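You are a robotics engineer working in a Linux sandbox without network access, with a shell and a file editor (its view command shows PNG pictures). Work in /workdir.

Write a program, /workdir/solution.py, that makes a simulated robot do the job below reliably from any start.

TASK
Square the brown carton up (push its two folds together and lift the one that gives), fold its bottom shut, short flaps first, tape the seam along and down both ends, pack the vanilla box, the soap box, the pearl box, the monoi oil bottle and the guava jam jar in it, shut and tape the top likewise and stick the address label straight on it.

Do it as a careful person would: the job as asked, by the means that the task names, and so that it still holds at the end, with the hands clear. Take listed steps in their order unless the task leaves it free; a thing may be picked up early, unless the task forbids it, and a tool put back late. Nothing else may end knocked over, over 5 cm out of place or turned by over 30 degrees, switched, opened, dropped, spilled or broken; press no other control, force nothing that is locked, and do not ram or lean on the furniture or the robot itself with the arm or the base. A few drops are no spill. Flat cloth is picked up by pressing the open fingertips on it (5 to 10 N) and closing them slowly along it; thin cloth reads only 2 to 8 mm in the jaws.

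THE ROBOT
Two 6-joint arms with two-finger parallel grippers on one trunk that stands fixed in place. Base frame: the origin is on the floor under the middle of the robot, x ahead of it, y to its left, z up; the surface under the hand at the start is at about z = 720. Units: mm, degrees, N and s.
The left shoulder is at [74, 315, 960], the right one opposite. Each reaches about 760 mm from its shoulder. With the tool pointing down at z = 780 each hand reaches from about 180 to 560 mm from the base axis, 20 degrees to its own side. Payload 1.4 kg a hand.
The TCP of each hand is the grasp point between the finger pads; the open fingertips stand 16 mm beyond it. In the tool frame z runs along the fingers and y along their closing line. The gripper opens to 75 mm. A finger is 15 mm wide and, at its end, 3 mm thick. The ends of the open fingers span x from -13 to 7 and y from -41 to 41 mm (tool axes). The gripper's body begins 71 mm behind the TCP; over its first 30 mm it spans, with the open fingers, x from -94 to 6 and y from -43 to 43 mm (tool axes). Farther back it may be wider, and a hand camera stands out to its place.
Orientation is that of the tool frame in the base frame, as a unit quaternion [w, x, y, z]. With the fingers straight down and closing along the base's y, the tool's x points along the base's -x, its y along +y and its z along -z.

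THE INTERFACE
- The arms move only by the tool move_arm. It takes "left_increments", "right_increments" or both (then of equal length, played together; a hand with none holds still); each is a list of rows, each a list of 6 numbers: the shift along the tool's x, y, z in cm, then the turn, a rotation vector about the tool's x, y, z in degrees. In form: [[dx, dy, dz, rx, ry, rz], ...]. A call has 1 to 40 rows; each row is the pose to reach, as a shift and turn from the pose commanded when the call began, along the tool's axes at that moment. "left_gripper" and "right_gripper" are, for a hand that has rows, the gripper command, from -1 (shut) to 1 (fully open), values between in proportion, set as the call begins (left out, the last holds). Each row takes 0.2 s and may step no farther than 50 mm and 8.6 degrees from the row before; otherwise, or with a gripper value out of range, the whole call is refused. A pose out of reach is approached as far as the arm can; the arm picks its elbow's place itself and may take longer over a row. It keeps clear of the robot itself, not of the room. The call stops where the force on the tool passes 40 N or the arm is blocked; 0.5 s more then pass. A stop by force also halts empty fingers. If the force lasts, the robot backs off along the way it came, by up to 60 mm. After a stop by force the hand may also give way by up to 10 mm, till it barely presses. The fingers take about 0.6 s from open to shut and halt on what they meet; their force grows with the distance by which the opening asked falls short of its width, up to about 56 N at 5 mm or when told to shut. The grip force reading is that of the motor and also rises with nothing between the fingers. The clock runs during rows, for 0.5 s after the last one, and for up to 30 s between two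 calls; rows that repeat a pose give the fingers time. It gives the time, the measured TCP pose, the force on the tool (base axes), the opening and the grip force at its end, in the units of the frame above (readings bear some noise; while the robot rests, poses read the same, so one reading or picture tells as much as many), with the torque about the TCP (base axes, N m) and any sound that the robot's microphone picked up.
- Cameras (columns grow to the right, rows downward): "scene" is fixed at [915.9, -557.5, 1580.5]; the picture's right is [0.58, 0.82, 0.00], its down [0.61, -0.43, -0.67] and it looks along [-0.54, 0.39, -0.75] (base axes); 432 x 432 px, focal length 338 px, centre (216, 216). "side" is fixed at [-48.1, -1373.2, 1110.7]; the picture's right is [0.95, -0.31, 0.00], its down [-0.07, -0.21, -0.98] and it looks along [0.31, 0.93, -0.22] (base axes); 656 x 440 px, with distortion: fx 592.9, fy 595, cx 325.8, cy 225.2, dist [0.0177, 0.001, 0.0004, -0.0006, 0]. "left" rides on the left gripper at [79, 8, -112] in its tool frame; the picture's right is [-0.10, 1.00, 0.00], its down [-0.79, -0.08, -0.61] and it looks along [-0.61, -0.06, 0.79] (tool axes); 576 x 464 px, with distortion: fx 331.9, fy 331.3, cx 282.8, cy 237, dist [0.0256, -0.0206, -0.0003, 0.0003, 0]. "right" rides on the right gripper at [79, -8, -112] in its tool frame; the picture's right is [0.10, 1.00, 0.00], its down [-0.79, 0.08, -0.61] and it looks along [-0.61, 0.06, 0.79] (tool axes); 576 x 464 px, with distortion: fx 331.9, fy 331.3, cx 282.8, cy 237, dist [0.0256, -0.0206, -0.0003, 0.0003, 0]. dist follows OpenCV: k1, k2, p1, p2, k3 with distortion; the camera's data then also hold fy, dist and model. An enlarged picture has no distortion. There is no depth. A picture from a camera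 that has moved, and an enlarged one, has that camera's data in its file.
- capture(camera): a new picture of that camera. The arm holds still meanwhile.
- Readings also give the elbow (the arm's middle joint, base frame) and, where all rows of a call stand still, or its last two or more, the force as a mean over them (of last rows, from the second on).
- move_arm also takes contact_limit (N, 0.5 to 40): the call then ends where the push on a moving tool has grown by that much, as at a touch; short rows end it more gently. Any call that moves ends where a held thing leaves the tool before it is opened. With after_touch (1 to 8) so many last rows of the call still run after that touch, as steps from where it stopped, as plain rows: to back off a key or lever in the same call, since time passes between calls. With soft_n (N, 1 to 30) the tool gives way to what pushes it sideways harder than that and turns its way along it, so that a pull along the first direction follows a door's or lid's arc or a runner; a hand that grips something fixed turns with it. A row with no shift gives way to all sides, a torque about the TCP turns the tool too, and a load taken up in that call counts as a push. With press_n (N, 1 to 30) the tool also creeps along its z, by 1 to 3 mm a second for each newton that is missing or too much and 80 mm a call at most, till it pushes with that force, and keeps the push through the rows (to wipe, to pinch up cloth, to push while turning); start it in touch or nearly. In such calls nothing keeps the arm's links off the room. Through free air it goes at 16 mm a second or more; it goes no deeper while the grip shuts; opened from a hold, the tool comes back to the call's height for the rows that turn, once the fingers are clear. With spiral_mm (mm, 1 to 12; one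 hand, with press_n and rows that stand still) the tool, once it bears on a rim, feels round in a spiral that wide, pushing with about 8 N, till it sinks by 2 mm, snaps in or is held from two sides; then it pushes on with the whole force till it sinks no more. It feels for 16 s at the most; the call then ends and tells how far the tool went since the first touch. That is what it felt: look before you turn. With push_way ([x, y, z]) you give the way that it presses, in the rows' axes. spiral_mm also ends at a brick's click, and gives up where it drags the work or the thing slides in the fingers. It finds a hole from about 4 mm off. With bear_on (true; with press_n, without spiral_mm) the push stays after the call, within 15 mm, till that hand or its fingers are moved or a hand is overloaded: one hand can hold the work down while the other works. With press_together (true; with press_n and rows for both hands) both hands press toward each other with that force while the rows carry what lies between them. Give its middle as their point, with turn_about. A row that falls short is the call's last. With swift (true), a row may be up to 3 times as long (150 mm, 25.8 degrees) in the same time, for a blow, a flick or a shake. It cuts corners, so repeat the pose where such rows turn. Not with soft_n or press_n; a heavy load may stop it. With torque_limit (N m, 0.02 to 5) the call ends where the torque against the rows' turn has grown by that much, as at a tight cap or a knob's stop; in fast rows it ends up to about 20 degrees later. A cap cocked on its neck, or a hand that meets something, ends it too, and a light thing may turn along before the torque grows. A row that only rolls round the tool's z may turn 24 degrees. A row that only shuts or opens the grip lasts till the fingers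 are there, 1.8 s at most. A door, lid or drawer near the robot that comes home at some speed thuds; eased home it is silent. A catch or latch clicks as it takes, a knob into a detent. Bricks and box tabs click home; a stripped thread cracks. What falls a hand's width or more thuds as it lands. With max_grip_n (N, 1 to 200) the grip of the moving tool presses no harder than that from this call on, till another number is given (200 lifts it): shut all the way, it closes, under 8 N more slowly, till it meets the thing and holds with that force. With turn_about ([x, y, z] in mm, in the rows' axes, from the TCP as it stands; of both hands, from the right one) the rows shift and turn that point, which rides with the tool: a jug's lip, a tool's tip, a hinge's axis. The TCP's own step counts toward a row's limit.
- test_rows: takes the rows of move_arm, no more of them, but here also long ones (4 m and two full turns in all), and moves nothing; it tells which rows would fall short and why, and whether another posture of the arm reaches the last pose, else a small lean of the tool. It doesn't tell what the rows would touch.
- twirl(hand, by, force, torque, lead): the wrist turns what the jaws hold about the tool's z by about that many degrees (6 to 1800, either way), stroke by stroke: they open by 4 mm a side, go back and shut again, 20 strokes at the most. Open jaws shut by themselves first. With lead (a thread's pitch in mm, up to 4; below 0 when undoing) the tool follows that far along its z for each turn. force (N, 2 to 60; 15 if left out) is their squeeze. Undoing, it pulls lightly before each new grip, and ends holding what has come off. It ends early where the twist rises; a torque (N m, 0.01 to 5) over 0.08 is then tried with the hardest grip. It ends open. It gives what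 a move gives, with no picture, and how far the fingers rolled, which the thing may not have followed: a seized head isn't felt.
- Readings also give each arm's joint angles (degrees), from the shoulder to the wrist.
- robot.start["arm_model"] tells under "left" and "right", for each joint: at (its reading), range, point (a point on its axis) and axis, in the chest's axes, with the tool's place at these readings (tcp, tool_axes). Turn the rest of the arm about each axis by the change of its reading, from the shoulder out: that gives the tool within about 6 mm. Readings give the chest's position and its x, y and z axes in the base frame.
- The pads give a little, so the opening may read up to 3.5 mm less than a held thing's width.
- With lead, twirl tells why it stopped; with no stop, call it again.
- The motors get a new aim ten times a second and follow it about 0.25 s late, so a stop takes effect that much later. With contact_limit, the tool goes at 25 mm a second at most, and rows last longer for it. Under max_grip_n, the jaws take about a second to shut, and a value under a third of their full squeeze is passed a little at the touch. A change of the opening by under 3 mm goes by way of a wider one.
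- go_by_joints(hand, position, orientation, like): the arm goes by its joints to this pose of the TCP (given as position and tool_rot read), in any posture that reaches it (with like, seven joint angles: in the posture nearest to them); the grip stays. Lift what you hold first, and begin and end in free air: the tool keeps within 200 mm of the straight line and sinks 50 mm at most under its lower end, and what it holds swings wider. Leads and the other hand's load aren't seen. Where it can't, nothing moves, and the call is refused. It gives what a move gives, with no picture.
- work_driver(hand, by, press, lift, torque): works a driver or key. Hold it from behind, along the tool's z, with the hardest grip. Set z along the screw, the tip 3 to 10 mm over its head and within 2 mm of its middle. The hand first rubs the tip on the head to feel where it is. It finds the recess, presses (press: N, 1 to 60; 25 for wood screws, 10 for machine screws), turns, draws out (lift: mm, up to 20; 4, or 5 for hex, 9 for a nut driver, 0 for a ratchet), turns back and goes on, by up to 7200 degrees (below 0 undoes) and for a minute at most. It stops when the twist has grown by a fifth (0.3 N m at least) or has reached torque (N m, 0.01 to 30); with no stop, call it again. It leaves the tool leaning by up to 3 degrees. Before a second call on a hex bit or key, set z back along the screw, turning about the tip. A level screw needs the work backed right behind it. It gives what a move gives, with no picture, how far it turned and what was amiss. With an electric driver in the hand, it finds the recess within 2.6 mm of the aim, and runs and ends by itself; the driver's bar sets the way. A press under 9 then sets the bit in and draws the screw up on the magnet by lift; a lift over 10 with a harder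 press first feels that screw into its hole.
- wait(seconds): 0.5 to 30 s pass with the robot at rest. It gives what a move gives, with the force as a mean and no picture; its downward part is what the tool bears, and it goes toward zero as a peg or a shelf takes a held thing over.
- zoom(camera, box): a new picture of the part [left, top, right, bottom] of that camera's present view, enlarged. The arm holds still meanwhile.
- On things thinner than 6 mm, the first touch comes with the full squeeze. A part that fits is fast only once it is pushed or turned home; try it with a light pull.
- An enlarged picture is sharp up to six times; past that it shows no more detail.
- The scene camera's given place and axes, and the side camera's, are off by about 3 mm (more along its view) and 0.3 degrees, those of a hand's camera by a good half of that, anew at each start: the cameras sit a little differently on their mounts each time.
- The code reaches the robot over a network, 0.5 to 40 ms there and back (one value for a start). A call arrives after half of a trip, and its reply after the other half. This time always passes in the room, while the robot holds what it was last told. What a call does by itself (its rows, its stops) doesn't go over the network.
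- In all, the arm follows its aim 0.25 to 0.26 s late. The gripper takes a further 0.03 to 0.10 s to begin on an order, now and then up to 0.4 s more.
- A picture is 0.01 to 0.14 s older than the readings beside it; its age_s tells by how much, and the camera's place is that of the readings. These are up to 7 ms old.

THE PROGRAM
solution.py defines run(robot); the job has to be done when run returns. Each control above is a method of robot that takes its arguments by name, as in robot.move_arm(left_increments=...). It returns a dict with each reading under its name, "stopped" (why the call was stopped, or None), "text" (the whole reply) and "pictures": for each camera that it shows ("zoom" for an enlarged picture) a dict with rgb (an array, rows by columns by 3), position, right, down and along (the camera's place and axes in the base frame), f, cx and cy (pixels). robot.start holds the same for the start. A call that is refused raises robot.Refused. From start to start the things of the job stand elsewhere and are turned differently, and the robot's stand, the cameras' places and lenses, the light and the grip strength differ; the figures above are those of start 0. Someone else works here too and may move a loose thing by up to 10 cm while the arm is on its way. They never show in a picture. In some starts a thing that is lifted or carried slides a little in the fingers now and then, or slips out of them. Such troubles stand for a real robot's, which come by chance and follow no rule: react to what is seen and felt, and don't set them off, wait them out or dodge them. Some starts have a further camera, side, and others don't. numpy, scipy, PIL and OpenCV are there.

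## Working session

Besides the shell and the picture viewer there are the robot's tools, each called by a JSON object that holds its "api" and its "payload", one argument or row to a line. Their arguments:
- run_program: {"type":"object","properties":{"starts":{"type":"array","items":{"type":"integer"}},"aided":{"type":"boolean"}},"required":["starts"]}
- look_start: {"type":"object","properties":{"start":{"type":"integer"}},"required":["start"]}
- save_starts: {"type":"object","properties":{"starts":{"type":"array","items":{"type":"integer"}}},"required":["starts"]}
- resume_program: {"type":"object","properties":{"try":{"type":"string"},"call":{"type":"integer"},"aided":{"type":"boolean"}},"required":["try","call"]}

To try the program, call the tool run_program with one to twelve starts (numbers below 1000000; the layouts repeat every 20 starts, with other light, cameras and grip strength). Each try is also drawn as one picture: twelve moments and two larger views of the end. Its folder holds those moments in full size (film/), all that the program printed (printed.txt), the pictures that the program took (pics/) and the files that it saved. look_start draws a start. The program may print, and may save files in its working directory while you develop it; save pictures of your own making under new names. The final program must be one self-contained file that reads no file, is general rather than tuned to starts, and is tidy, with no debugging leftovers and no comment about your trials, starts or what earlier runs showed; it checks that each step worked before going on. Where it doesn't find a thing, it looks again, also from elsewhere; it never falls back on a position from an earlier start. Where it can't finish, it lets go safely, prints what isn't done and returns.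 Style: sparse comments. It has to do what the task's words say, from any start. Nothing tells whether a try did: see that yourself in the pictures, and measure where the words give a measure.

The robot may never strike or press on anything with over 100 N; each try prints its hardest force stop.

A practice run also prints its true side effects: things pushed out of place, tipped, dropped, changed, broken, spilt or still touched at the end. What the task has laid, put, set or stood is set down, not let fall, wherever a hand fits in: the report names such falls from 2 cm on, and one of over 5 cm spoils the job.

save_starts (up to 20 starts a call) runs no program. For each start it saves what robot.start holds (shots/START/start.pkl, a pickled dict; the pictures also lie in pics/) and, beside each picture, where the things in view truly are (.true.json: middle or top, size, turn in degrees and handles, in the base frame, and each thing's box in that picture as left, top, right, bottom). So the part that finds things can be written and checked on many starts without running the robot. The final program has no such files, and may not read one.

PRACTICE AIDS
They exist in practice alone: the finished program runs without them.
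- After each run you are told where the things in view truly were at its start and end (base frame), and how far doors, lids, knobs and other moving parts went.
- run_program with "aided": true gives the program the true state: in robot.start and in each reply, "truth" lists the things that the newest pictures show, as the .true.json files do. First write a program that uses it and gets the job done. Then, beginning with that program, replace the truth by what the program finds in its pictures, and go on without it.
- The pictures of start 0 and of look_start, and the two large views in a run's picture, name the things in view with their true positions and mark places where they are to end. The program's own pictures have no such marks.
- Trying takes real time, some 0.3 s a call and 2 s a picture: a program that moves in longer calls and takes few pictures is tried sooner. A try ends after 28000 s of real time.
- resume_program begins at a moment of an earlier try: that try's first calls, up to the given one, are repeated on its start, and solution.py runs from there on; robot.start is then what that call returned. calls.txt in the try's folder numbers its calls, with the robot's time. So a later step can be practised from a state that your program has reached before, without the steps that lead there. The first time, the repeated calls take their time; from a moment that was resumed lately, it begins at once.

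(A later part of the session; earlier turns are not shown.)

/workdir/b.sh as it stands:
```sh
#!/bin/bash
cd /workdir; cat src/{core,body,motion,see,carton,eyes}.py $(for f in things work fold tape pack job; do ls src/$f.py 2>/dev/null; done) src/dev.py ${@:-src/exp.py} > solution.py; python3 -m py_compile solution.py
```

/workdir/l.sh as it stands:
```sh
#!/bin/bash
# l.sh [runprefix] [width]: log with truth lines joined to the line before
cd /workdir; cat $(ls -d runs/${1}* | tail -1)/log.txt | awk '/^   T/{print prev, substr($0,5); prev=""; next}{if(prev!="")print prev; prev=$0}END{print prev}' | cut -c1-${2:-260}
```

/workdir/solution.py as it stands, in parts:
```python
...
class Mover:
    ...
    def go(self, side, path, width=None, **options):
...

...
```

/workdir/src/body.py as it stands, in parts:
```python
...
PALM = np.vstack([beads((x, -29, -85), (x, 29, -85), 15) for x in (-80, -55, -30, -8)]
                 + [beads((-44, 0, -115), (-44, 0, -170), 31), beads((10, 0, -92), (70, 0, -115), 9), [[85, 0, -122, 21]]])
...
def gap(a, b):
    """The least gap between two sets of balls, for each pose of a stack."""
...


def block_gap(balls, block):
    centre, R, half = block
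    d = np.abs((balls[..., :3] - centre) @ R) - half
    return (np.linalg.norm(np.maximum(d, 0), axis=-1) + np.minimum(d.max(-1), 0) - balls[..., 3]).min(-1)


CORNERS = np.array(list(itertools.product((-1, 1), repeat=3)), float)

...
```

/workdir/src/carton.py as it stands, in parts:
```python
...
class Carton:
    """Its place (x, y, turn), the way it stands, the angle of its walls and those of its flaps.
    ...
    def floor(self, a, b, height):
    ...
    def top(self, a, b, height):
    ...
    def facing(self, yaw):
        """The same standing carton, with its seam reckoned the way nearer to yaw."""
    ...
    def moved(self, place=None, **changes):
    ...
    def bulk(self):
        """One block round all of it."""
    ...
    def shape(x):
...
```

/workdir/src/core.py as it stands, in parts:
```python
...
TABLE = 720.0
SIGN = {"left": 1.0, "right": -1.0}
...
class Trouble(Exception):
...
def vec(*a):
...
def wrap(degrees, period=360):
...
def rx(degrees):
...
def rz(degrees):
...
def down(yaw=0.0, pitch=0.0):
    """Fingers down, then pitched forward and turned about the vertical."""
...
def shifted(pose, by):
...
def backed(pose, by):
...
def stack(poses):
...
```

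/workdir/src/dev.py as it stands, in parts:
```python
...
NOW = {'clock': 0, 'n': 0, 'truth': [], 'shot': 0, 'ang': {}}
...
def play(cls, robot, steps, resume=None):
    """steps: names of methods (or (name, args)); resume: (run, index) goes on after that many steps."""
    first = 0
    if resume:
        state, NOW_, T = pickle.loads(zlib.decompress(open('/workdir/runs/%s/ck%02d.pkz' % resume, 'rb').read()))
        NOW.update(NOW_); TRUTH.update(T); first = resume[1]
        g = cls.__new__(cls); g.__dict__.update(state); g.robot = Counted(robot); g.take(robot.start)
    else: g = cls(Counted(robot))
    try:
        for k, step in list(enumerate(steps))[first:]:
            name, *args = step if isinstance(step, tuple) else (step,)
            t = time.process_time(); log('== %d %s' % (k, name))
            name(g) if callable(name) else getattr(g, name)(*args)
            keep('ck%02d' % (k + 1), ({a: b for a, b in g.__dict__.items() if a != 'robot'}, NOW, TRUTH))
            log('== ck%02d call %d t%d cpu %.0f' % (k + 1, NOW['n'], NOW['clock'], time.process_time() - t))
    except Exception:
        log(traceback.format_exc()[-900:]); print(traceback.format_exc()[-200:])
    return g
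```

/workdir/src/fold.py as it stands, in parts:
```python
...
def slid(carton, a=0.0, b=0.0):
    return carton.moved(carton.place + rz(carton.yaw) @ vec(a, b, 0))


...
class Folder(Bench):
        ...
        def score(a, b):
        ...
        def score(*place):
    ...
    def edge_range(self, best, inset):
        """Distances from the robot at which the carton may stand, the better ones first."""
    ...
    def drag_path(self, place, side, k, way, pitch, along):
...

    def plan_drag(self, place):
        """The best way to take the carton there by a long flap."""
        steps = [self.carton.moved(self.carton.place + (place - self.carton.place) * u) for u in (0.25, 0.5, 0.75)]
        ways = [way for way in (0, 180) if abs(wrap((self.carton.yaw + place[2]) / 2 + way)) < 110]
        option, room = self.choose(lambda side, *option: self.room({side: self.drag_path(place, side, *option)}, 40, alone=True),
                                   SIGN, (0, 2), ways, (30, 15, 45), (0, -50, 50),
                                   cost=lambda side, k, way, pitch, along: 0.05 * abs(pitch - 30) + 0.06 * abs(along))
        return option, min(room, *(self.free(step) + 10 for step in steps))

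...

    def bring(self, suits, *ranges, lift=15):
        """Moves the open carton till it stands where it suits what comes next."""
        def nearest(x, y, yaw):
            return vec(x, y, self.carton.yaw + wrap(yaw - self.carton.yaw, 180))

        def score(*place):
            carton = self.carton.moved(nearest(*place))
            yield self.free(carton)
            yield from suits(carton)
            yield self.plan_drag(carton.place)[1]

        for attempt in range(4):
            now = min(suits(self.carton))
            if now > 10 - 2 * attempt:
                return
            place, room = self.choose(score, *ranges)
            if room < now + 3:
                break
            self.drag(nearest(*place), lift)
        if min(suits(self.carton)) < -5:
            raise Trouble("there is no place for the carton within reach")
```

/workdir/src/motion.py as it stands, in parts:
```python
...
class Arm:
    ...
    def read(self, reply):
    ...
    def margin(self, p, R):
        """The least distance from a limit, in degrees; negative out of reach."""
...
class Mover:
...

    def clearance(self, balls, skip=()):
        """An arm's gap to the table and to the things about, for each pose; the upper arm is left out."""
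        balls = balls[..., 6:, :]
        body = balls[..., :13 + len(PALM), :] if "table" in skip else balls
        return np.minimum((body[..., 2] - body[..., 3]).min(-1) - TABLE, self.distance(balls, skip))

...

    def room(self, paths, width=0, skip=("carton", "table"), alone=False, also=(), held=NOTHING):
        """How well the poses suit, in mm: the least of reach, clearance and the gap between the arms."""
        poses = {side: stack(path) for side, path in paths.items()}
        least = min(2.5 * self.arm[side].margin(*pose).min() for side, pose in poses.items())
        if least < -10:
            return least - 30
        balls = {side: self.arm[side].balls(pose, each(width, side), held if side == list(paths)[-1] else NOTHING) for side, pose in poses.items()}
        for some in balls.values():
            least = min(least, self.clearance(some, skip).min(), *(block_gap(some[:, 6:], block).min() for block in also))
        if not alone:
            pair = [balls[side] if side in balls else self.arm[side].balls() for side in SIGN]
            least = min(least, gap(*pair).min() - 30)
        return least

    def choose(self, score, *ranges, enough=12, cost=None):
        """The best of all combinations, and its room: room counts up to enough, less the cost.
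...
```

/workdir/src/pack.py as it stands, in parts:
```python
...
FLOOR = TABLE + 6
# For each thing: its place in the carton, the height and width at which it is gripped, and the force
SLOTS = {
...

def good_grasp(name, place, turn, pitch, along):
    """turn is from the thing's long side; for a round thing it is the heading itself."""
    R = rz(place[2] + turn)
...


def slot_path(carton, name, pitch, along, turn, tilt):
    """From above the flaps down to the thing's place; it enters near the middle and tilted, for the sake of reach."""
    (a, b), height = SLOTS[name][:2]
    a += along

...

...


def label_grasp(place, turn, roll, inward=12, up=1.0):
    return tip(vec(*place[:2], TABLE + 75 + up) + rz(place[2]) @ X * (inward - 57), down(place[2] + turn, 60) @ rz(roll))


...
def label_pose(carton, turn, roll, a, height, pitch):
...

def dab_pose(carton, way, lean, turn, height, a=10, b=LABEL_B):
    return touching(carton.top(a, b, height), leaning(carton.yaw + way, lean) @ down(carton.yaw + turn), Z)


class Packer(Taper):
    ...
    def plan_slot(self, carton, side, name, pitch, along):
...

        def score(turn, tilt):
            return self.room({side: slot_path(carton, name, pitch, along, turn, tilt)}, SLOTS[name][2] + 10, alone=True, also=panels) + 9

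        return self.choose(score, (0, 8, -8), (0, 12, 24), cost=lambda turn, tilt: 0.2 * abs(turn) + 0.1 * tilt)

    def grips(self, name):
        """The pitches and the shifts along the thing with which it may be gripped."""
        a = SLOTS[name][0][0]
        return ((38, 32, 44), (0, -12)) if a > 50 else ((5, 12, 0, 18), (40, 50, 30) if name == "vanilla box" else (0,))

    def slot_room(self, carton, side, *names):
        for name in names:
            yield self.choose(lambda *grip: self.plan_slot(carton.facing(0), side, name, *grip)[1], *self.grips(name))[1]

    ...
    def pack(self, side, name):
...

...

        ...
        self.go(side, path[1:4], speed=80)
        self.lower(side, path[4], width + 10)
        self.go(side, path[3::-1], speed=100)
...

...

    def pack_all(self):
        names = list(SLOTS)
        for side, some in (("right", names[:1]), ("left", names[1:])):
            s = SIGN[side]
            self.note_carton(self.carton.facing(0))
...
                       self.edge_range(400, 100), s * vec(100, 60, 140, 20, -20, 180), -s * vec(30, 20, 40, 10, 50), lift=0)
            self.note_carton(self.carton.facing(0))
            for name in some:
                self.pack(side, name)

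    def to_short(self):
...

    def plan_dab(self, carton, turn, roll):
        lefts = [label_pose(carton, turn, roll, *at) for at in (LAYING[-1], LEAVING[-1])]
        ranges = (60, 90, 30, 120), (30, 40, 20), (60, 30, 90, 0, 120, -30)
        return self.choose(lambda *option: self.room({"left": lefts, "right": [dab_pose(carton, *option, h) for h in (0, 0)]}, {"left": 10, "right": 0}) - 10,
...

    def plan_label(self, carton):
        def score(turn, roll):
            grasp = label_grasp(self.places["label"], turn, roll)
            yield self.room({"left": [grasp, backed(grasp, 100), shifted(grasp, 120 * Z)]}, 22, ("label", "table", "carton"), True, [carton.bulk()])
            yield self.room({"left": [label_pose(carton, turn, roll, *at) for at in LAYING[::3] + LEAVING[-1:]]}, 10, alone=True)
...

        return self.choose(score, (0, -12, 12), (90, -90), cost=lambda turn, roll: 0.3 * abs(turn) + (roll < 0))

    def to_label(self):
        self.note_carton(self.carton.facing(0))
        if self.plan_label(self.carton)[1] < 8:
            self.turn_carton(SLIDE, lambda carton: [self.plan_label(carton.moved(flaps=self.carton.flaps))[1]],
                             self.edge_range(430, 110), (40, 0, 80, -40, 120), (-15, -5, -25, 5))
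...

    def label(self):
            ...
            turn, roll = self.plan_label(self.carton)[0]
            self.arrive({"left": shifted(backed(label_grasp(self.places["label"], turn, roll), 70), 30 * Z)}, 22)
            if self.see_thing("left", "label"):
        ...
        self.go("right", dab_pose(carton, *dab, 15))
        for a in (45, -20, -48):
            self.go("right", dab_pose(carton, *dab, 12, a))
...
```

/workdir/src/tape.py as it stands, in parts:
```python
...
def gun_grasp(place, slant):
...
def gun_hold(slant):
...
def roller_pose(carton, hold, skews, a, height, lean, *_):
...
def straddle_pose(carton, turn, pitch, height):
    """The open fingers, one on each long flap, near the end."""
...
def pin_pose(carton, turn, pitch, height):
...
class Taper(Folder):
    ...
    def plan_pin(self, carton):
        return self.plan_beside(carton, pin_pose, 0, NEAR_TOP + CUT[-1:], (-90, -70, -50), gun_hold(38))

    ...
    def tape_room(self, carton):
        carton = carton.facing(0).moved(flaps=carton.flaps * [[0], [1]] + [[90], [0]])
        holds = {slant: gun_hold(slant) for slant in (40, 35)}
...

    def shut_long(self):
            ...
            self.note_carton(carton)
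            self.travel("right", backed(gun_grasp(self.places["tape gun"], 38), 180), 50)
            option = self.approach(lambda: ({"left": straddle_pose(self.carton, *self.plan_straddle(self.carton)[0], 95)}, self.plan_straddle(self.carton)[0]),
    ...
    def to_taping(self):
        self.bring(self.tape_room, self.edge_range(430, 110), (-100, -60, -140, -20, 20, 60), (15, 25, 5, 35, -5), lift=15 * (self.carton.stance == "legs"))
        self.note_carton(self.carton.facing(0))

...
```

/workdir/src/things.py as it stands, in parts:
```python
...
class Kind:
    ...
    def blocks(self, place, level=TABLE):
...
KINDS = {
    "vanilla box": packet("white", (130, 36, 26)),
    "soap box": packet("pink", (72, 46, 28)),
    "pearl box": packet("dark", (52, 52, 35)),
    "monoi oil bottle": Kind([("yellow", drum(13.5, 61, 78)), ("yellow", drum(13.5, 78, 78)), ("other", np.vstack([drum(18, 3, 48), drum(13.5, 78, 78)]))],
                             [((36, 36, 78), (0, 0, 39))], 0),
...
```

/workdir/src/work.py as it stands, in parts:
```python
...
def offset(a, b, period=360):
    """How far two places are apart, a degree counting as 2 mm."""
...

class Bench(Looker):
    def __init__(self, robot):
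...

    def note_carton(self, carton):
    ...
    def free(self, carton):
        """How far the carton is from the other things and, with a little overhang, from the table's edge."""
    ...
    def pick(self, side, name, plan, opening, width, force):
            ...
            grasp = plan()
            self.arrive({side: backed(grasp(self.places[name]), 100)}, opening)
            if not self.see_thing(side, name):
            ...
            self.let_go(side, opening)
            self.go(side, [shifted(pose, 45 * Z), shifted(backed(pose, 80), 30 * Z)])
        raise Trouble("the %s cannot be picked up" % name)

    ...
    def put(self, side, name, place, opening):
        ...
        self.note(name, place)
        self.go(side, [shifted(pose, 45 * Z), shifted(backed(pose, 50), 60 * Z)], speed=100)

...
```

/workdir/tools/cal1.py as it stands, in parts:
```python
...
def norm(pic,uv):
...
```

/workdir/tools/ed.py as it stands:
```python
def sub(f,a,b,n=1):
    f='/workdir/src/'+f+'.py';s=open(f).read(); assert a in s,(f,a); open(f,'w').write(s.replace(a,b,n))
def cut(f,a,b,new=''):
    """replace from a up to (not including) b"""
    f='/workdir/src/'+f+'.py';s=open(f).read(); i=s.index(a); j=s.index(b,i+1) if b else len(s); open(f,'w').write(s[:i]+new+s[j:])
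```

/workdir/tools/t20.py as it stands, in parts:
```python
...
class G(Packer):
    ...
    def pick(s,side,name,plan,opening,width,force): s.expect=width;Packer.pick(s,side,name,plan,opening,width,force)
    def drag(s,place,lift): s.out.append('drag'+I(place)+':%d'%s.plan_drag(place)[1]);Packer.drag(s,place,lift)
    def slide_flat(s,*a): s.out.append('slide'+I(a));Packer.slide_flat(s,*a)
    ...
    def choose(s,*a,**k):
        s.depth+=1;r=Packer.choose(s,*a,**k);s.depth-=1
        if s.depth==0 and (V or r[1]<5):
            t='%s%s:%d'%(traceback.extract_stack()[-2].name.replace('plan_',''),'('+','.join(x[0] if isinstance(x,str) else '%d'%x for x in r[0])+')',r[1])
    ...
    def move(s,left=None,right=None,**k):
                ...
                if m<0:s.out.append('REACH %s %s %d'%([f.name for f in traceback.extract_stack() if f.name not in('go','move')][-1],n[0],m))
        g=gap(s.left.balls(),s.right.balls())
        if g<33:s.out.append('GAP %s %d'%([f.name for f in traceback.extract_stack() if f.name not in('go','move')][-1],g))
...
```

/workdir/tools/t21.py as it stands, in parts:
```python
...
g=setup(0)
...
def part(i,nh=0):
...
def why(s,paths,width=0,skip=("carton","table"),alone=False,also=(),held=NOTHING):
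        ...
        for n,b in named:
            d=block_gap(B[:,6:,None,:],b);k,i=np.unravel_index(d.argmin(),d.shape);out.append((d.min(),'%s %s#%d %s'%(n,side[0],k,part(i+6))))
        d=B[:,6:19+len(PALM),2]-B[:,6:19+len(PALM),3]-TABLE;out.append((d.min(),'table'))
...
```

```bash
cd /workdir && export OMP_NUM_THREADS=1 OPENBLAS_NUM_THREADS=1; cat > /tmp/e.py <<'E'
exec(open('/workdir/tools/ed.py').read())
cut('body','def block_gap','CORNERS =','''def block_gap(balls, blocks):
    """The least gap between balls and blocks, for each pose of a stack."""
    centre, R, half = (np.array(part) for part in zip(*blocks))
    points = balls[..., :3].reshape(-1, 3)
    x, y, z = (abs(points @ R[:, :, k].T - (centre * R[:, :, k]).sum(1)) - half[:, k] for k in range(3))
    d = np.sqrt(sum(np.maximum(v, 0) ** 2 for v in (x, y, z))) + np.minimum(np.maximum(np.maximum(x, y), z), 0)
    return (d.min(1).reshape(balls.shape[:-1]) - balls[..., 3]).min(-1)


''')
cut('motion','    def clearance(','    def room(','''    def clearance(self, balls, skip=(), also=()):
        """An arm's gap to the table and to the things about, for each pose; the upper arm is left out."""
        balls = balls[..., 6:, :]
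        body = balls[..., :13 + len(PALM), :] if "table" in skip else balls
        return np.minimum((body[..., 2] - body[..., 3]).min(-1) - TABLE, self.distance(balls, skip, also))

    def distance(self, balls, skip=(), also=()):
        return block_gap(balls, [block for name, blocks in self.blocks.items() if name not in skip for block in blocks] + list(also))

''')
sub('motion','self.clearance(some, skip).min(), *(block_gap(some[:, 6:], block).min() for block in also))','self.clearance(some, skip, also).min())')
cut('pack','# For each thing','def good_grasp','''# For each thing: its place in the carton and how far it leans as it goes in, then the height, width and force of the grip
SLOTS = {
    "vanilla box": ((-36, -45, -11), 21, 36, 16),
    "soap box": ((78, 38, 12), 21, 46, 14),
    "pearl box": ((80, -30, -9), 23, 52, 14),
    "guava jam jar": ((2, 41, 5), 58, 38, 25),
    "monoi oil bottle": ((19, -2, 0), 69, 27, 25),
}


''')
cut('pack','    (a, b), height','def label_grasp','''    (a, b, lean), height, width, _ = SLOTS[name]
    a, b = a + along, b - height * np.sin(np.radians(lean))
    height += FLOOR - TABLE + width / 2 * np.sin(np.radians(abs(lean)))

    def pose(a, b, up, tilt):
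        return carton.floor(a, b, height + up), rz(carton.yaw) @ rx(lean * (up < 100)) @ down(turn, pitch + tilt)

    return [pose(a + 1.2 * tilt, 0, 215, tilt), pose(a + tilt, 0.2 * b, 145, 0.7 * tilt), pose(a + 0.5 * tilt, 0.8 * b, 78, 0.3 * tilt),
            pose(a, b, 20, 0), pose(a, b, 0, 0)]


''')
cut('pack','        def score(turn, tilt):','    def slot_room','''        def score(turn, tilt):
            return self.room({side: slot_path(carton, name, pitch, along, turn, tilt)}, SLOTS[name][2] + 8, alone=True, also=panels) + 8

        return self.choose(score, (0,), (0, 12, 24), cost=lambda turn, tilt: 0.1 * tilt)

    def grips(self, name):
        """The pitches and the shifts along the thing with which it may be gripped."""
        return ((38, 44), (-4,)) if SLOTS[name][0][0] > 50 else ((5, 12), (42, 52)) if name == "vanilla box" else ((4, 10, -2), (0,))

''')
sub('pack','width + 10)','width + 8)')
E
python3 /tmp/e.py; sed -i 's/block_gap(B\[:,6:,None,:\],b)/block_gap(B[:,6:,None,:],[b])/' tools/t21.py
cat > /tmp/a.py <<'E'
exec(open('tools/t21.py').read())
for side,name,place in(('right','vanilla box',(413,-40,10)),('left','vanilla box',(400,100,-30)),('left','soap box',(400,100,-30)),('left','pearl box',(400,100,-30)),('left','monoi oil bottle',(400,100,-30)),('left','guava jam jar',(400,100,-30))):
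  c=Carton(place,'upright',90);print(name,place)
  for grip in list(itertools.product(*g.grips(name)))[:6]:
    o,r=g.plan_slot(c,side,name,*grip);print('  ',grip,o,why(g,{side:slot_path(c,name,*grip,*o)},SLOTS[name][2]+8,also=c.blocks()[:8]))
t=time.time();[g.plan_slot(c,side,name,*grip) for _ in range(30)];print((time.time()-t)/90)
E
python3 /tmp/a.py | cut -c1-150
```

```text
vanilla box (413, -40, 10)
   (5, 42) (0, 0) -10 also5 r#4 wrist3 | -8 reach r#0 q34,52,33,91,92,24 sp5 | 6 also0 r#4 finger38
   (5, 52) (0, 12) -20 also5 r#4 wrist3 | 6 also0 r#4 finger38 | 6 also4 r#3 finger38
   (12, 42) (0, 0) -3 also7 r#3 cam0 | 6 also3 r#4 cam0 | 6 also0 r#4 finger38
   (12, 52) (0, 0) 2 also5 r#4 wrist3 | 6 also7 r#3 cam0 | 6 also0 r#4 finger38
vanilla box (400, 100, -30)
   (5, 42) (0, 0) -13 also5 l#4 wrist3 | 6 also0 l#4 finger38 | 6 also4 l#3 finger38
   (5, 52) (0, 0) -22 also5 l#4 wrist3 | 6 also0 l#4 finger38 | 6 also4 l#3 finger38
   (12, 42) (0, 0) -3 also7 l#3 cam0 | 6 also3 l#4 cam0 | 6 also0 l#4 finger38
   (12, 52) (0, 0) 1 also5 l#4 wrist3 | 6 also7 l#3 cam0 | 6 also0 l#4 finger38
soap box (400, 100, -30)
   (38, -4) (0, 0) 1 also5 l#3 finger23 | 4 also1 l#4 finger53 | 8 also2 l#3 finger8
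   (44, -4) (0, 0) 7 also2 l#3 finger8 | 9 also6 l#3 finger8 | 12 also5 l#3 finger23
pearl box (400, 100, -30)
   (38, -4) (0, 0) 0 also5 l#3 finger23 | 4 also1 l#4 finger22 | 9 also0 l#3 finger38
   (44, -4) (0, 0) 8 also0 l#3 finger38 | 10 also5 l#3 finger23 | 11 also4 l#3 finger38
monoi oil bottle (400, 100, -30)
   (4, 0) (0, 12) 7 also5 l#3 finger23 | 22 also1 l#4 finger23 | 24 also7 l#4 cam0
   (10, 0) (0, 0) 7 reach l#0 q30,36,49,85,90,0 sp22 | 13 also7 l#4 cam0 | 14 also5 l#3 finger23
   (-2, 0) (0, 24) 1 also5 l#3 finger23 | 11 also1 l#4 finger23 | 37 also7 l#4 cam0
guava jam jar (400, 100, -30)
   (4, 0) (0, 12) 4 also6 l#3 finger8 | 6 also2 l#4 finger7 | 7 also7 l#4 cam0
   (10, 0) (0, 0) -3 also7 l#3 cam0 | 4 also6 l#3 finger8 | 6 also2 l#4 finger7
   (-2, 0) (0, 12) -4 also5 l#4 wrist3 | 3 also6 l#3 finger23 | 6 also2 l#4 finger28
0.0031099028057522244
```

```bash
cd /workdir && export OMP_NUM_THREADS=1 OPENBLAS_NUM_THREADS=1
cat > /tmp/e.py <<'E'
exec(open('/workdir/tools/ed.py').read())
cut('pack','    "vanilla box": ((','}','''    "vanilla box": ((48, -45, -11), 21, 36, 16),
    "soap box": ((76, 38, 12), 21, 46, 14),
    "pearl box": ((76, -30, -9), 23, 52, 14),
    "guava jam jar": ((5, -40, -5), 58, 38, 25),
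    "monoi oil bottle": ((19, 4, 0), 69, 27, 25),
''')
cut('pack','        return ((38, 44)','    def slot_room','''        if name == "vanilla box":
            return (30, 38, 46), (0, 12)
        return ((40, 34, 46), (-6, -14)) if KINDS[name].period else ((4, 10, -2), (0,))

''')
sub('pack','self.plan_slot(carton.facing(0), side','self.plan_slot(carton, side')
cut('pack','    def pack_all','    def plan_dab','''    def pack_all(self):
        """The right hand puts the vanilla box at the far end; the carton is then turned about for the left hand."""
        names = list(SLOTS)
        for side, some, yaw in (("right", names[:1], 0), ("left", names[1:], -180)):
            s = SIGN[side]
            self.note_carton(self.carton.facing(yaw))
            self.bring(lambda carton: self.slot_room(carton, side, *some[::-1]),
                       self.edge_range(400, 100), s * vec(100, 60, 140, 20, -20, 180), -s * vec(30, 20, 40, 10, 50), lift=0)
            for name in some:
                self.pack(side, name)

    def to_short(self):
        self.note_carton(self.carton.facing(90))
        self.bring(self.short_room, self.edge_range(400, 95), (0, 30, -30, 60, -60), (90, 100, 80), lift=0)

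''')
sub('tape','''        self.bring(self.tape_room''','''        self.note_carton(self.carton.facing(15))
        self.bring(self.tape_room''')
sub('tape','''== "legs"))
        self.note_carton(self.carton.facing(0))''','''== "legs"))''')
sub('tape','carton.facing(0).moved(','carton.moved(')
cut('fold','    def plan_drag','    def drag(','''    def plan_drag(self, place):
        """The best way to take the carton there by a long flap."""
        ways = [way for way in (0, 180) if abs(wrap((self.carton.yaw + place[2]) / 2 + way)) < 110]
        return self.choose(lambda side, *option: self.room({side: self.drag_path(place, side, *option)}, 40, alone=True),
                           SIGN, (0, 2), ways, (30, 15, 45), (0, -50, 50), cost=lambda side, k, way, pitch, along: 0.05 * abs(pitch - 30) + 0.06 * abs(along))

''')
cut('fold','    def bring(',None,'''    def step_toward(self, goal):
        """The goal, or a place on the way to it, to which the carton can be taken in one go."""
        def place(part, dx, dy):
            return self.carton.place + (goal - self.carton.place) * part + vec(dx, dy, 0)

        def score(*option):
            for u in (1, 0.75, 0.5, 0.25):
                yield self.free(self.carton.moved(self.carton.place + (place(*option) - self.carton.place) * u)) + 6
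            yield self.plan_drag(place(*option))[1]

        parts = (1, 0.5) if abs(goal[2] - self.carton.yaw) < 100 else (0.5,)
        return place(*self.choose(score, parts, (0, -30, 30), (0, -50, 50), enough=8, cost=lambda part, dx, dy: 6 * (1 - part) + 0.2 * np.hypot(dx, dy) * part ** 2)[0])

    def bring(self, suits, *ranges, lift=15):
        """Moves the open carton till it stands where it suits what comes next."""
        def score(*place):
            yield self.free(self.carton.moved(place))
            yield from suits(self.carton.moved(place))

        goal, room = self.choose(score, *ranges)
        for attempt in range(6):
            if all(part > min(room, 12) - 3 - attempt for part in suits(self.carton)) or offset(self.carton.place, vec(*goal)) < 8:
                return
            self.drag(self.step_toward(vec(*goal)), lift)
        raise Trouble("the carton cannot be brought to its place")
''')
E
python3 /tmp/e.py; sed -i "s/if s.depth==0 and (V or r\[1\]<5):/if s.depth==0 and (V or r[1]<5) and not any(f.name in('short_room','slot_room','tape_room') for f in traceback.extract_stack()):/" tools/t20.py;  timeout 200 python3 -u tools/t20.py [0] v 2>&1 | cut -c1-700
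```

```text
# 0 edge 223 405,35,0 ?tape420,-377,9 0.37
   square 405,-99,0 cpu0 squaring(0,15,0,110):13
   stand_up 403,0,90 cpu0 plan(403,0,0):27 hands(0,0):33
   fold_short 403,0,90 cpu0 flaps(0,0,0):27
   to_taping 433,-100,5 cpu2 bring(433,-100,5):3 step_toward(1,0,0):40 drag(r,2,0,30,0):40 drag433,-100,5:40
   seal 433,-100,5 cpu2 flaps(0,0,0):101 flaps(0,0,0):93 beside(-24,46):10 roller(40,0,0):14 roller(40,0,0):11 beside(-90,38):29 GAP roll 14
   turn_over 393,-40,0 cpu0 plan(393,-40,0):13 hands(0,-12):24
   pack_all 403,100,-30 cpu5 bring(403,-100,30):13 pack(30,0):13 pick(180):63 slot(0,0):13 bring(403,100,-30):13 step_toward(0,0,0):66 drag(r,0,180,30,0):66 drag398,30,-105:66 step_toward(1,0,0):34 drag(l,0,0,30,0):80 drag403,100,-30:80 pack(40,-14):5 pick(0):5 slot(0,0):12 pack(40,-6):17 pick(270):17 slot(0,0):17 pack(4,0):13 pick(73):44 slot(0,12):13 pack(4,0):15 pick(-9):19 slot(0,12):15
   to_short 398,0,90 cpu0 bring(398,0,90):27 step_toward(1,0,0):68 drag(l,2,180,30,0):96 drag398,0,90:96
   fold_short 398,0,90 cpu0 flaps(0,0,0):27
   to_taping 433,-100,15 cpu1 bring(433,-100,15):3 step_toward(1,0,0):43 drag(r,2,0,30,0):106 drag433,-100,15:106
   seal 433,-100,15 cpu2 flaps(0,0,0):95 flaps(0,0,0):94 beside(-24,46):10 roller(40,0,0):17 roller(40,0,0):16 beside(-90,38):33 GAP roll 25
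   to_label 413,40,-15 cpu175 label(-12,90):-5 plan(413,40,-15):2 hands(0,0):31
```

```bash
cd /workdir && export OMP_NUM_THREADS=1 OPENBLAS_NUM_THREADS=1; cat > /tmp/a.py <<'E'
exec(open('tools/t21.py').read())
for place in((413,40,-15),(433,-100,15),(480,40,-15),(413,-20,-15)):
  c=Carton(place,'upright',90);c.flaps[:]=90;print(place)
  for turn,roll in((0,90),(0,-90),(-12,90)):
    P=[label_pose(c,turn,roll,*at) for at in LAYING[::3]+LEAVING[-1:]]
    L=[label_pose(c,turn,roll,*at) for at in (LAYING[-1],LEAVING[-1])]
    lb=g.left.balls(stack(L),10);out=[]
    for o in itertools.product((30,60,90,120,150),(20,30,40),range(-90,200,30)):
        p=stack([dab_pose(c,*o,0)]*2);m=g.right.margin(*p).min()
        if m>6:out.append((int(gap(lb,g.right.balls(p,0)).min()),int(m),o))
    print('  ',turn,roll,why(g,{'left':P},10)[:50],sorted(out)[::-1][:4])
c=Carton((433,-100,5),'legs',90);print(g.free(c),list(g.tape_room(c)))
h=gun_hold(40)
for o in((0,38),(-24,46),(-24,28)):
 for a in(45,60):
  A=g.left.balls(straddle_pose(c,*o,0),75);B=g.right.balls(roller_pose(c,h,(0,0),a,12,30),22,KINDS['tape gun'].balls(h))
  d=np.linalg.norm(A[:,None,:3]-B[None,:,:3],axis=2)-A[:,None,3]-B[None,:,3];i,j=np.unravel_index(d.argmin(),d.shape);print(o,a,d.min(),part(i),part(j),B[j]-np.r_[c.top(0,0,0),0])
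E
python3 /tmp/a.py | cut -c1-190
```

```text
(413, 40, -15)
   0 90 28 robot l#3 motor0 | 45 reach l#3 q60,8,157,-31,1 [(42, 7, (120, 40, 60)), (39, 14, (120, 40, 90)), (37, 11, (120, 40, 30)), (36, 44, (90, 40, 60))]
   0 -90 13 reach l#3 q40,0,170,-43,110,104 sp407 | 40 robo [(42, 7, (120, 40, 60)), (40, 44, (90, 40, 30)), (40, 27, (90, 30, 30)), (39, 14, (120, 40, 90))]
   -12 90 28 reach l#3 q55,5,164,-41,113,-73 sp381 | 28 robo [(41, 7, (120, 40, 60)), (39, 14, (120, 40, 90)), (36, 44, (90, 40, 60)), (36, 26, (90, 30, 60))]
(433, -100, 15)
   0 90 40 robot l#3 motor0 | 54 robot l#3 fore0 | 55 reac [(29, 18, (60, 20, -90)), (28, 8, (90, 40, 120)), (27, 48, (60, 20, -60)), (27, 11, (90, 30, 120))]
   0 -90 -146 reach l#3 q73,39,99,39,146,176 sp134 | 27 rob [(40, 30, (90, 40, 30)), (40, 28, (90, 30, 30)), (39, 24, (90, 20, 30)), (39, 10, (120, 30, -90))]
   -12 90 32 robot l#3 motor0 | 47 robot l#3 fore0 | 81 reac [(34, 38, (90, 40, 90)), (33, 44, (60, 20, 60)), (32, 36, (90, 30, 90)), (32, 25, (90, 30, -90))]
(480, 40, -15)
   0 90 65 reach l#3 q47,15,149,-35,116,-70 sp316 | 73 rob [(36, 17, (90, 40, 60)), (34, 23, (90, 40, 90)), (31, 7, (90, 30, -60)), (31, 7, (90, 20, -60))]
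   0 -90 43 reach l#3 q29,10,158,-43,102,98 sp355 | 75 robo [(40, 16, (90, 40, 30)), (36, 17, (90, 40, 60)), (35, 24, (90, 40, 0)), (35, 23, (90, 40, 90))]
   -12 90 51 reach l#3 q43,13,154,-42,103,-81 sp340 | 68 rob [(36, 17, (90, 40, 60)), (35, 23, (90, 40, 90)), (32, 16, (90, 40, 30)), (31, 7, (90, 30, -60))]
(413, -20, -15)
   0 90 28 robot l#3 motor0 | 79 reach l#3 q66,16,143,-23, [(42, 19, (120, 40, 60)), (41, 13, (120, 30, 60)), (39, 27, (120, 40, 90)), (39, 7, (120, 20, 60))]
   0 -90 13 reach l#3 q51,7,159,-37,120,112 sp362 | 40 robo [(42, 19, (120, 40, 60)), (41, 13, (120, 30, 60)), (40, 58, (90, 40, 30)), (40, 42, (90, 30, 30))]
   -12 90 28 robot l#3 motor0 | 58 reach l#3 q63,13,151,-35, [(41, 19, (120, 40, 60)), (40, 13, (120, 30, 60)), (39, 27, (120, 40, 90)), (38, 20, (120, 30, 90))]
48.728644649888345 [np.float64(3.1449283519181392), np.float64(14.231310376180843), np.float64(93.46826041237641), np.float64(10.435301712496738), np.float64(29.810303613348026)]
(0, 38) 45 30.96638861343419 wrist3 palm15 [-64.2 -71.1 220.4  15. ]
(0, 38) 60 45.04978517956734 wrist3 palm15 [-49.2 -69.8 220.4  15. ]
(-24, 46) 45 47.340435077119196 finger23 held [  8.1   5.7 141.1  27.6]
(-24, 46) 60 60.459011910649025 finger23 held [ 23.1   7.  141.1  27.6]
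(-24, 28) 45 -1.310697120947971 wrist3 palm15 [-64.2 -71.1 220.4  15. ]
(-24, 28) 60 10.855927207800072 wrist3 palm15 [-49.2 -69.8 220.4  15. ]
```

```bash
cd /workdir && export OMP_NUM_THREADS=1 OPENBLAS_NUM_THREADS=1; cat > /tmp/e.py <<'E'
exec(open('/workdir/tools/ed.py').read())
sub('pack','height, a=10, b=LABEL_B','height, a=28, b=LABEL_B')
sub('pack','ranges = (60, 90, 30, 120), (30, 40, 20), (60, 30, 90, 0, 120, -30)','ranges = (90, 120, 60), (36,), (60, 30, 90)')
sub('pack','*ranges, enough=15)','*ranges, enough=10)')
sub('pack','return self.choose(score, (0, -12, 12), (90, -90), cost','return self.choose(score, (0, -12, 12), (90, -90), enough=10, cost')
sub('pack','if self.plan_label(self.carton)[1] < 8:','if self.plan_label(self.carton)[1] < 5:')
sub('pack','lambda carton: [self.plan_label(carton.moved(flaps=self.carton.flaps))[1]],','lambda carton: [self.plan_label(carton.moved(flaps=self.carton.flaps))[1] + 3],')
sub('pack','for a in (45, -20, -48):','for a in (48, 0, -25, -48):')
sub('tape','NEAR_TOP + CUT[-1:], (-90','NEAR_TOP + CUT[-1:] + AWAY, (-90')
E
python3 /tmp/e.py; cat > /tmp/a.py <<'E'
exec(open('tools/t21.py').read())
c=Carton((433,-100,5),'legs',90)
pose = gun_grasp(g.places["tape gun"], 38);path = [pose, backed(pose, 100), shifted(pose, 100 * Z)]
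print(why(g,{"right": path}, 50, ("carton", "table", "tape gun"), True, [c.bulk()]))
h=gun_hold(40)
for o in((-90,38),(-70,38),(-110,38),(-90,46)):
 for at in NEAR_TOP+CUT[-1:]+AWAY:
  A=g.left.balls(pin_pose(c,*o,0),0);B=g.right.balls(roller_pose(c,h,(0,0),*at),22,KINDS['tape gun'].balls(h))
  d=np.linalg.norm(A[:,None,:3]-B[None,:,:3],axis=2)-A[:,None,3]-B[None,:,3];i,j=np.unravel_index(d.argmin(),d.shape);print(o,at[:3],int(d.min()),part(i),part(j),end='; ')
 print()
for at in FAR_END+FAR_TOP:
  A=g.left.balls(straddle_pose(c,-24,46,0),75);B=g.right.balls(roller_pose(c,h,(0,0),*at),22,KINDS['tape gun'].balls(h))
  d=np.linalg.norm(A[:,None,:3]-B[None,:,:3],axis=2)-A[:,None,3]-B[None,:,3];i,j=np.unravel_index(d.argmin(),d.shape);print(at[:3],int(d.min()),part(i),part(j),end='; ')
E
python3 /tmp/a.py | cut -c1-490
```

```text
3 robot r#1 cam0 | 46 table | 58 reach r#1 q-33,-3,152,1,66,-35 sp329
(-90, 38) (-116, 12, 34) 49 palm0 held; (-90, 38) (-141, -50, 28) 84 palm5 held; (-90, 38) (-172, -40, 32) 111 palm0 held; (-90, 38) (-172, 40, 32) 99 palm0 held; 
(-70, 38) (-116, 12, 34) 50 palm0 held; (-70, 38) (-141, -50, 28) 73 palm10 held; (-70, 38) (-172, -40, 32) 102 palm10 held; (-70, 38) (-172, 40, 32) 101 palm0 held; 
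(-110, 38) (-116, 12, 34) 53 palm0 held; (-110, 38) (-141, -50, 28) 79 finger52 held; (-110, 38) (-172, -40, 32) 111 finger53 held; (-110, 38) (-172, 40, 32) 102 palm0 held; 
(-90, 46) (-116, 12, 34) 57 palm0 held; (-90, 46) (-141, -50, 28) 88 finger51 held; (-90, 46) (-172, -40, 32) 116 palm0 held; (-90, 46) (-172, 40, 32) 105 palm0 held; 
(152, 30, 26) 75 wrist3 upper5; (150, -42, 20) 70 wrist3 upper5; (135, -44, 20) 77 wrist3 upper5; (135, -44, 20) 77 wrist3 upper5; (135, -8, 26) 95 wrist3 upper5; (138, 6, 28) 100 wrist3 upper5; (132, 20, 30) 109 wrist3 upper4; (116, 20, 32) 109 finger23 held; (116, 12, 32) 105 finger23 finger32; (45, 12, 30) 47 finger23 held; 
```

```bash
cd /workdir && export OMP_NUM_THREADS=1 OPENBLAS_NUM_THREADS=1; cat > /tmp/e.py <<'E'
exec(open('/workdir/tools/ed.py').read())
sub('work','class Bench(','''def hover(pose):
    """A pose above a grasp from which the hand's camera sees the thing."""
    return shifted(backed(pose, 55), 50 * Z)


class Bench(''')
sub('work','backed(grasp(self.places[name]), 100)','hover(grasp(self.places[name]))')
sub('work','shifted(backed(pose, 80), 30 * Z)','hover(pose)')
sub('work','shifted(backed(pose, 50), 60 * Z)','hover(pose)')
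sub('tape','backed(pose, 100)','hover(pose)')
sub('tape','backed(gun_grasp(self.places["tape gun"], 38), 180)','shifted(hover(gun_grasp(self.places["tape gun"], 38)), 80 * Z)')
sub('pack','backed(pose, 100)','hover(pose)')
sub('pack','backed(grasp, 100)','hover(grasp)')
sub('pack','shifted(backed(label_grasp(self.places["label"], turn, roll), 70), 30 * Z)','hover(label_grasp(self.places["label"], turn, roll))')
sub('dev',"cpu %.0f' % (k + 1, NOW['n'], NOW['clock'], time.process_time() - t))","cpu %.0f %s' % (k + 1, NOW['n'], NOW['clock'], time.process_time() - t, time.strftime('%H:%M:%S')))")
E
python3 /tmp/e.py; sed -i 's/g=gap(s.left.balls(),s.right.balls())/g=gap(s.left.balls(s.left.aim),s.right.balls(s.right.aim))/' tools/t20.py
cat > src/exp.py <<'E'
def run(robot):
    g=play(Packer,robot,STEPS[:6])
E
./b.sh; (timeout 3000 python3 -u tools/t20.py 'range(20)' > /tmp/feas.txt 2>&1 &)
```

```text
(no output)
```

{"api": "run_program", "payload": {
  "starts": [0],
  "aided": true
}}

```text
start 0: the program ran to its end; ended at 215 s after 112 calls; force stops 0; side effects: none; picture: runs/045_start0/film.png
truly, at the start (base frame, mm): brown carton middle [405.0, 35.0, 722.0], turned -90.0 degrees; vanilla box middle [488.0, -574.0, 733.0], turned 179.0 degrees; brown carton inside top [355.0, 35.0, 808.0], turned -90.0 degrees; soap box middle [349.0, 301.0, 734.0], turned -39.0 degrees; pearl box middle [313.0, 402.0, 737.0], turned 36.0 degrees; monoi oil bottle middle [242.0, 315.0, 759.0], turned 64.0 degrees; guava jam jar middle [444.0, 419.0, 753.0], turned -56.0 degrees; address label middle [565.0, 295.0, 795.0], turned -90.0 degrees; brown carton back bottom flap middle [306.0, -135.0, 732.0], turned to 0.0 degrees (shut 90.0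, open 0.0); brown carton front bottom flap middle [306.0, 35.0, 722.0], turned to 0.0 degrees (shut 90.0, open 0.0); brown carton right bottom flap middle [310.0, -170.0, 725.0], turned to -0.0 degrees (shut 90.0, open 0.0); brown carton left bottom flap middle [310.0, 70.0, 729.0], turned to 0.0 degrees (shut 90.0, open 0.0); brown carton back wall middle [405.0, -135.0, 732.0], turned to 178.0 degrees (shut 90.0, open 0.0); brown carton right wall middle [405.0, -170.0, 725.0], turned to 2.0 degrees (shut 90.0, open 0.0); brown carton left wall middle [405.0, 70.0, 729.0], turned to 2.0 degrees (shut 90.0, open 0.0); brown carton back top flap middle [504.0, -135.0, 732.0], turned to 0.0 degrees (shut 90.0, open 0.0)
truly, at the end (base frame, mm): brown carton middle [352.0, -12.0, 861.0], turned -61.0 degrees; vanilla box middle [488.0, -574.0, 733.0], turned 179.0 degrees; brown carton inside top [429.0, 29.0, 911.0], turned -61.0 degrees; soap box middle [349.0, 301.0, 734.0], turned -39.0 degrees; pearl box middle [313.0, 402.0, 737.0], turned 36.0 degrees; monoi oil bottle middle [242.0, 315.0, 759.0], turned 64.0 degrees; guava jam jar middle [444.0, 419.0, 753.0], turned -56.0 degrees; address label middle [565.0, 295.0, 795.0], turned -90.0 degrees; blue tape gun middle [424.0, -371.0, 749.0], turned 10.0 degrees; brown carton left bottom flap middle [382.0, 98.0, 956.0], turned to -0.0 degrees (shut 90.0, open 0.0); brown carton left wall middle [382.0, 98.0, 861.0], turned to 62.7 degrees (shut 90.0, open 0.0)
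truly, parts that move: brown carton back bottom flap turns from 90 (shut) to 0 (open) degrees: 0 at the start, 0 to 0 on the way, 0 at the end; brown carton front bottom flap turns from 90 (shut) to 0 (open) degrees: 0 at the start, 0 to 0.1 on the way, 0.1 at the end; brown carton right bottom flap turns from 90 (shut) to 0 (open) degrees: -0 at the start, -0 to -0 on the way, 0 at the end; brown carton left bottom flap turns from 90 (shut) to 0 (open) degrees: 0 at the start, 0 to 0 on the way, -0 at the end; brown carton back wall turns from 90 (shut) to 0 (open) degrees: 178 at the start, 45 to 178 on the way, 117.3 at the end; brown carton right wall turns from 90 (shut) to 0 (open) degrees: 2 at the start, 2 to 135 on the way, 62.7 at the end; brown carton left wall turns from 90 (shut) to 0 (open) degrees: 2 at the start, 2 to 93.4 on the way, 62.7 at the end; brown carton back top flap turns from 90 (shut) to 0 (open) degrees: 0 at the start, 0 to 0 on the way, 0 at the end
    r = old(self, *a, **k); after(self, r, a, k); return r
  File "solution.py", line 1162, in see_carton
    raise Trouble("the carton is not to be found")
sol.Trouble: the carton is not to be found
```

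```bash
cd /workdir; ./l.sh 045 210 | sed -n '/ck01/,$p' | head -150
```

```text
== ck01 call 48 t78 cpu 21 20:14:22
== 1 square
  choose roach/plan/make_room/plan_squaring ['-25', '0', '0', '110'] 14
  choose roach/plan/make_room/plan_squaring ['-25', '0', '0', '110'] 14
  choose _walls/approach/plan/plan_squaring ['-25', '0', '0', '110'] 14
m49 t85 raise_walls/approach/arrive/travel r e-4,0,0 F0,0,1 w24 
m50 t87 raise_walls/approach/arrive/travel l e0,0,0 F0,0,1 w0 
  fit_carton share 0.95 doubt 0.2
  SAW v27 lying [404.8  34.7  -0.1] w2 0,0,0,0 0,0,0,0 off 0 
m54 t89 square/raise_walls 
m55 t90 square/raise_walls/settle l e1,0,0 F-1,1,1 w0 r e0,-1,0 F-2,0,0 w24 
m56 t91 square/raise_walls 
m57 t92 square/raise_walls 
m58 t93 square/raise_walls 
m59 t94 square/raise_walls brow=406,37,726,-90,2
m60 t95 square/raise_walls brow=407,36,722,-90,0 rw=7
m61 t96 square/raise_walls 
m62 t97 square/raise_walls/lift rw=12
m63 t99 square/raise_walls/lift rw=24
m64 t101 square/raise_walls/lift rw=42
m65 t102 square/raise_walls/lift rw=59
m66 t104 square/raise_walls/lift rw=86
m67 t105 square/raise_walls/lift brow=406,40,727,-89,2 rw=88
m68 t108 square/raise_walls/lift brow=404,-62,724,-88,1 rw=80
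m69 t109 square/raise_walls/lift 
m70 t111 square/raise_walls l e0,-1,-3 F-2,0,-1 w0 
m71 t114 square/raise_walls/home/travel l e0,0,-2 F3,3,1 w0 
m72 t115 square/raise_walls/lift r e1,4,9 F1,0,7 w23 rw=98
m73 t117 square/raise_walls/lift r e1,8,8 F-2,1,6 w23 rw=117
m74 t119 square/raise_walls/lift r e3,5,6 F-3,0,6 w23 brow=406,-73,722,-89,0 rw=135
m76 t153 square/raise_walls r e1,-1,0 F-2,1,-1 w24 rw=93
  fit_carton share 0.92 doubt 0.4
  SAW v28 lying [404.4 -74.7   0.8] w94 -1,-1,0,-2 0,0,-1,0 off 6 
== ck02 call 77 t153 cpu 2 20:16:34
== 2 stand_up
  choose stand_up/turn_carton/approach/plan ['403', '0', '0'] 27
  choose rn_carton/approach/plan/plan_hands ['0', '0'] 45
m78 t157 turn_carton/approach/arrive/travel r e0,-2,-2 F1,0,0 w0 
m79 t160 turn_carton/approach/arrive/travel l e-2,-1,0 F0,1,1 w0 
  fit_carton share 0.88 doubt 0.3
  SAW v31 lying [404.3 -74.6   0.8] w94 -1,-1,0,-2 0,0,0,-1 off 0 
m83 t162 stand_up/turn_carton l e-1,1,-1 F-1,0,1 w0 r e-1,-1,0 F1,0,0 w0 
m84 t162 stand_up/turn_carton/settle l e-1,-1,1 F-1,1,1 w0 
m85 t163 stand_up/turn_carton/settle l e-1,2,-1 F0,0,1 w0 r e3,-1,0 F-2,0,0 w0 
m86 t164 stand_up/turn_carton l e2,4,0 F-3,2,1 w0 r e-1,-3,-3 F0,-2,0 w0 rw=90
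m87 t166 stand_up/turn_carton l e1,2,-4 F0,6,-2 w0 r e0,0,-3 F0,-7,-2 w0 brow=406,-62,815,-89,1 rw=81
m88 t171 stand_up/turn_carton l e-4,-16,13 F0,0,0 w0 r e-5,16,9 F-2,0,1 w0 brow=351,-10,861,-61,90 rw=61
m89 t172 stand_up/turn_carton l e-4,-15,13 F0,0,1 w0 r e-5,15,10 F1,0,1 w0 
m90 t174 stand_up/turn_carton l e2,1,-2 F1,0,-1 w0 r e2,1,-2 F-1,1,-1 w0 
  fit_carton share 0.09 doubt 2.8
  fit_carton share 0.48 doubt 2.9
m92 t181 d_up/see_carton/look/arrive/travel l e-1,2,0 F1,0,2 w74 
m94 t187 d_up/see_carton/look/arrive/travel r e1,1,-1 F1,-1,1 w74 
m96 t190 stand_up/see_carton/home/travel r e1,-1,-1 F0,1,-1 w74 
m97 t192 stand_up/see_carton/home/travel l e1,0,0 F0,-1,0 w74 
  fit_carton share 0.21 doubt 1.2
  fit_carton share 0.41 doubt 0.6
m99 t196 d_up/see_carton/look/arrive/travel l e-1,2,0 F1,1,0 w74 
m101 t198 d_up/see_carton/look/arrive/travel r e3,2,1 F0,-1,1 w74 
m103 t201 stand_up/see_carton/home/travel r e1,0,0 F-1,0,-1 w74 
m104 t203 stand_up/see_carton/home/travel l e2,-1,-1 F0,-1,-1 w74 
  fit_carton share 0.16 doubt 1.0
  fit_carton share 0.45 doubt 0.4
m106 t207 d_up/see_carton/look/arrive/travel l e0,-1,0 F1,0,0 w74 
m108 t209 d_up/see_carton/look/arrive/travel r e1,-2,2 F0,1,2 w74 
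m110 t212 stand_up/see_carton/home/travel l e-1,1,0 F3,1,2 w74 
m111 t214 stand_up/see_carton/home/travel r e0,-2,-2 F-2,2,-1 w74 
  fit_carton share 0.36 doubt 0.7
  fit_carton share 0.41 doubt 1.6
Traceback (most recent call last):
  File "solution.py", line 2097, in play
    name(g) if callable(name) else getattr(g, name)(*args)
                                   ~~~~~~~~~~~~~~~~^^^^^^^
  File "solution.py", line 1513, in stand_up
    self.see_carton(loose=(4, 8, 4))
    ~~~~~~~~~~~~~~~^^^^^^^^^^^^^^^^^
  File "solution.py", line 2064, in new
    r = old(self, *a, **k); after(self, r, a, k); return r
  File "solution.py", line 1162, in see_carton
    raise Trouble("the carton is not to be found")
sol.Trouble: the carton is not to be found
```

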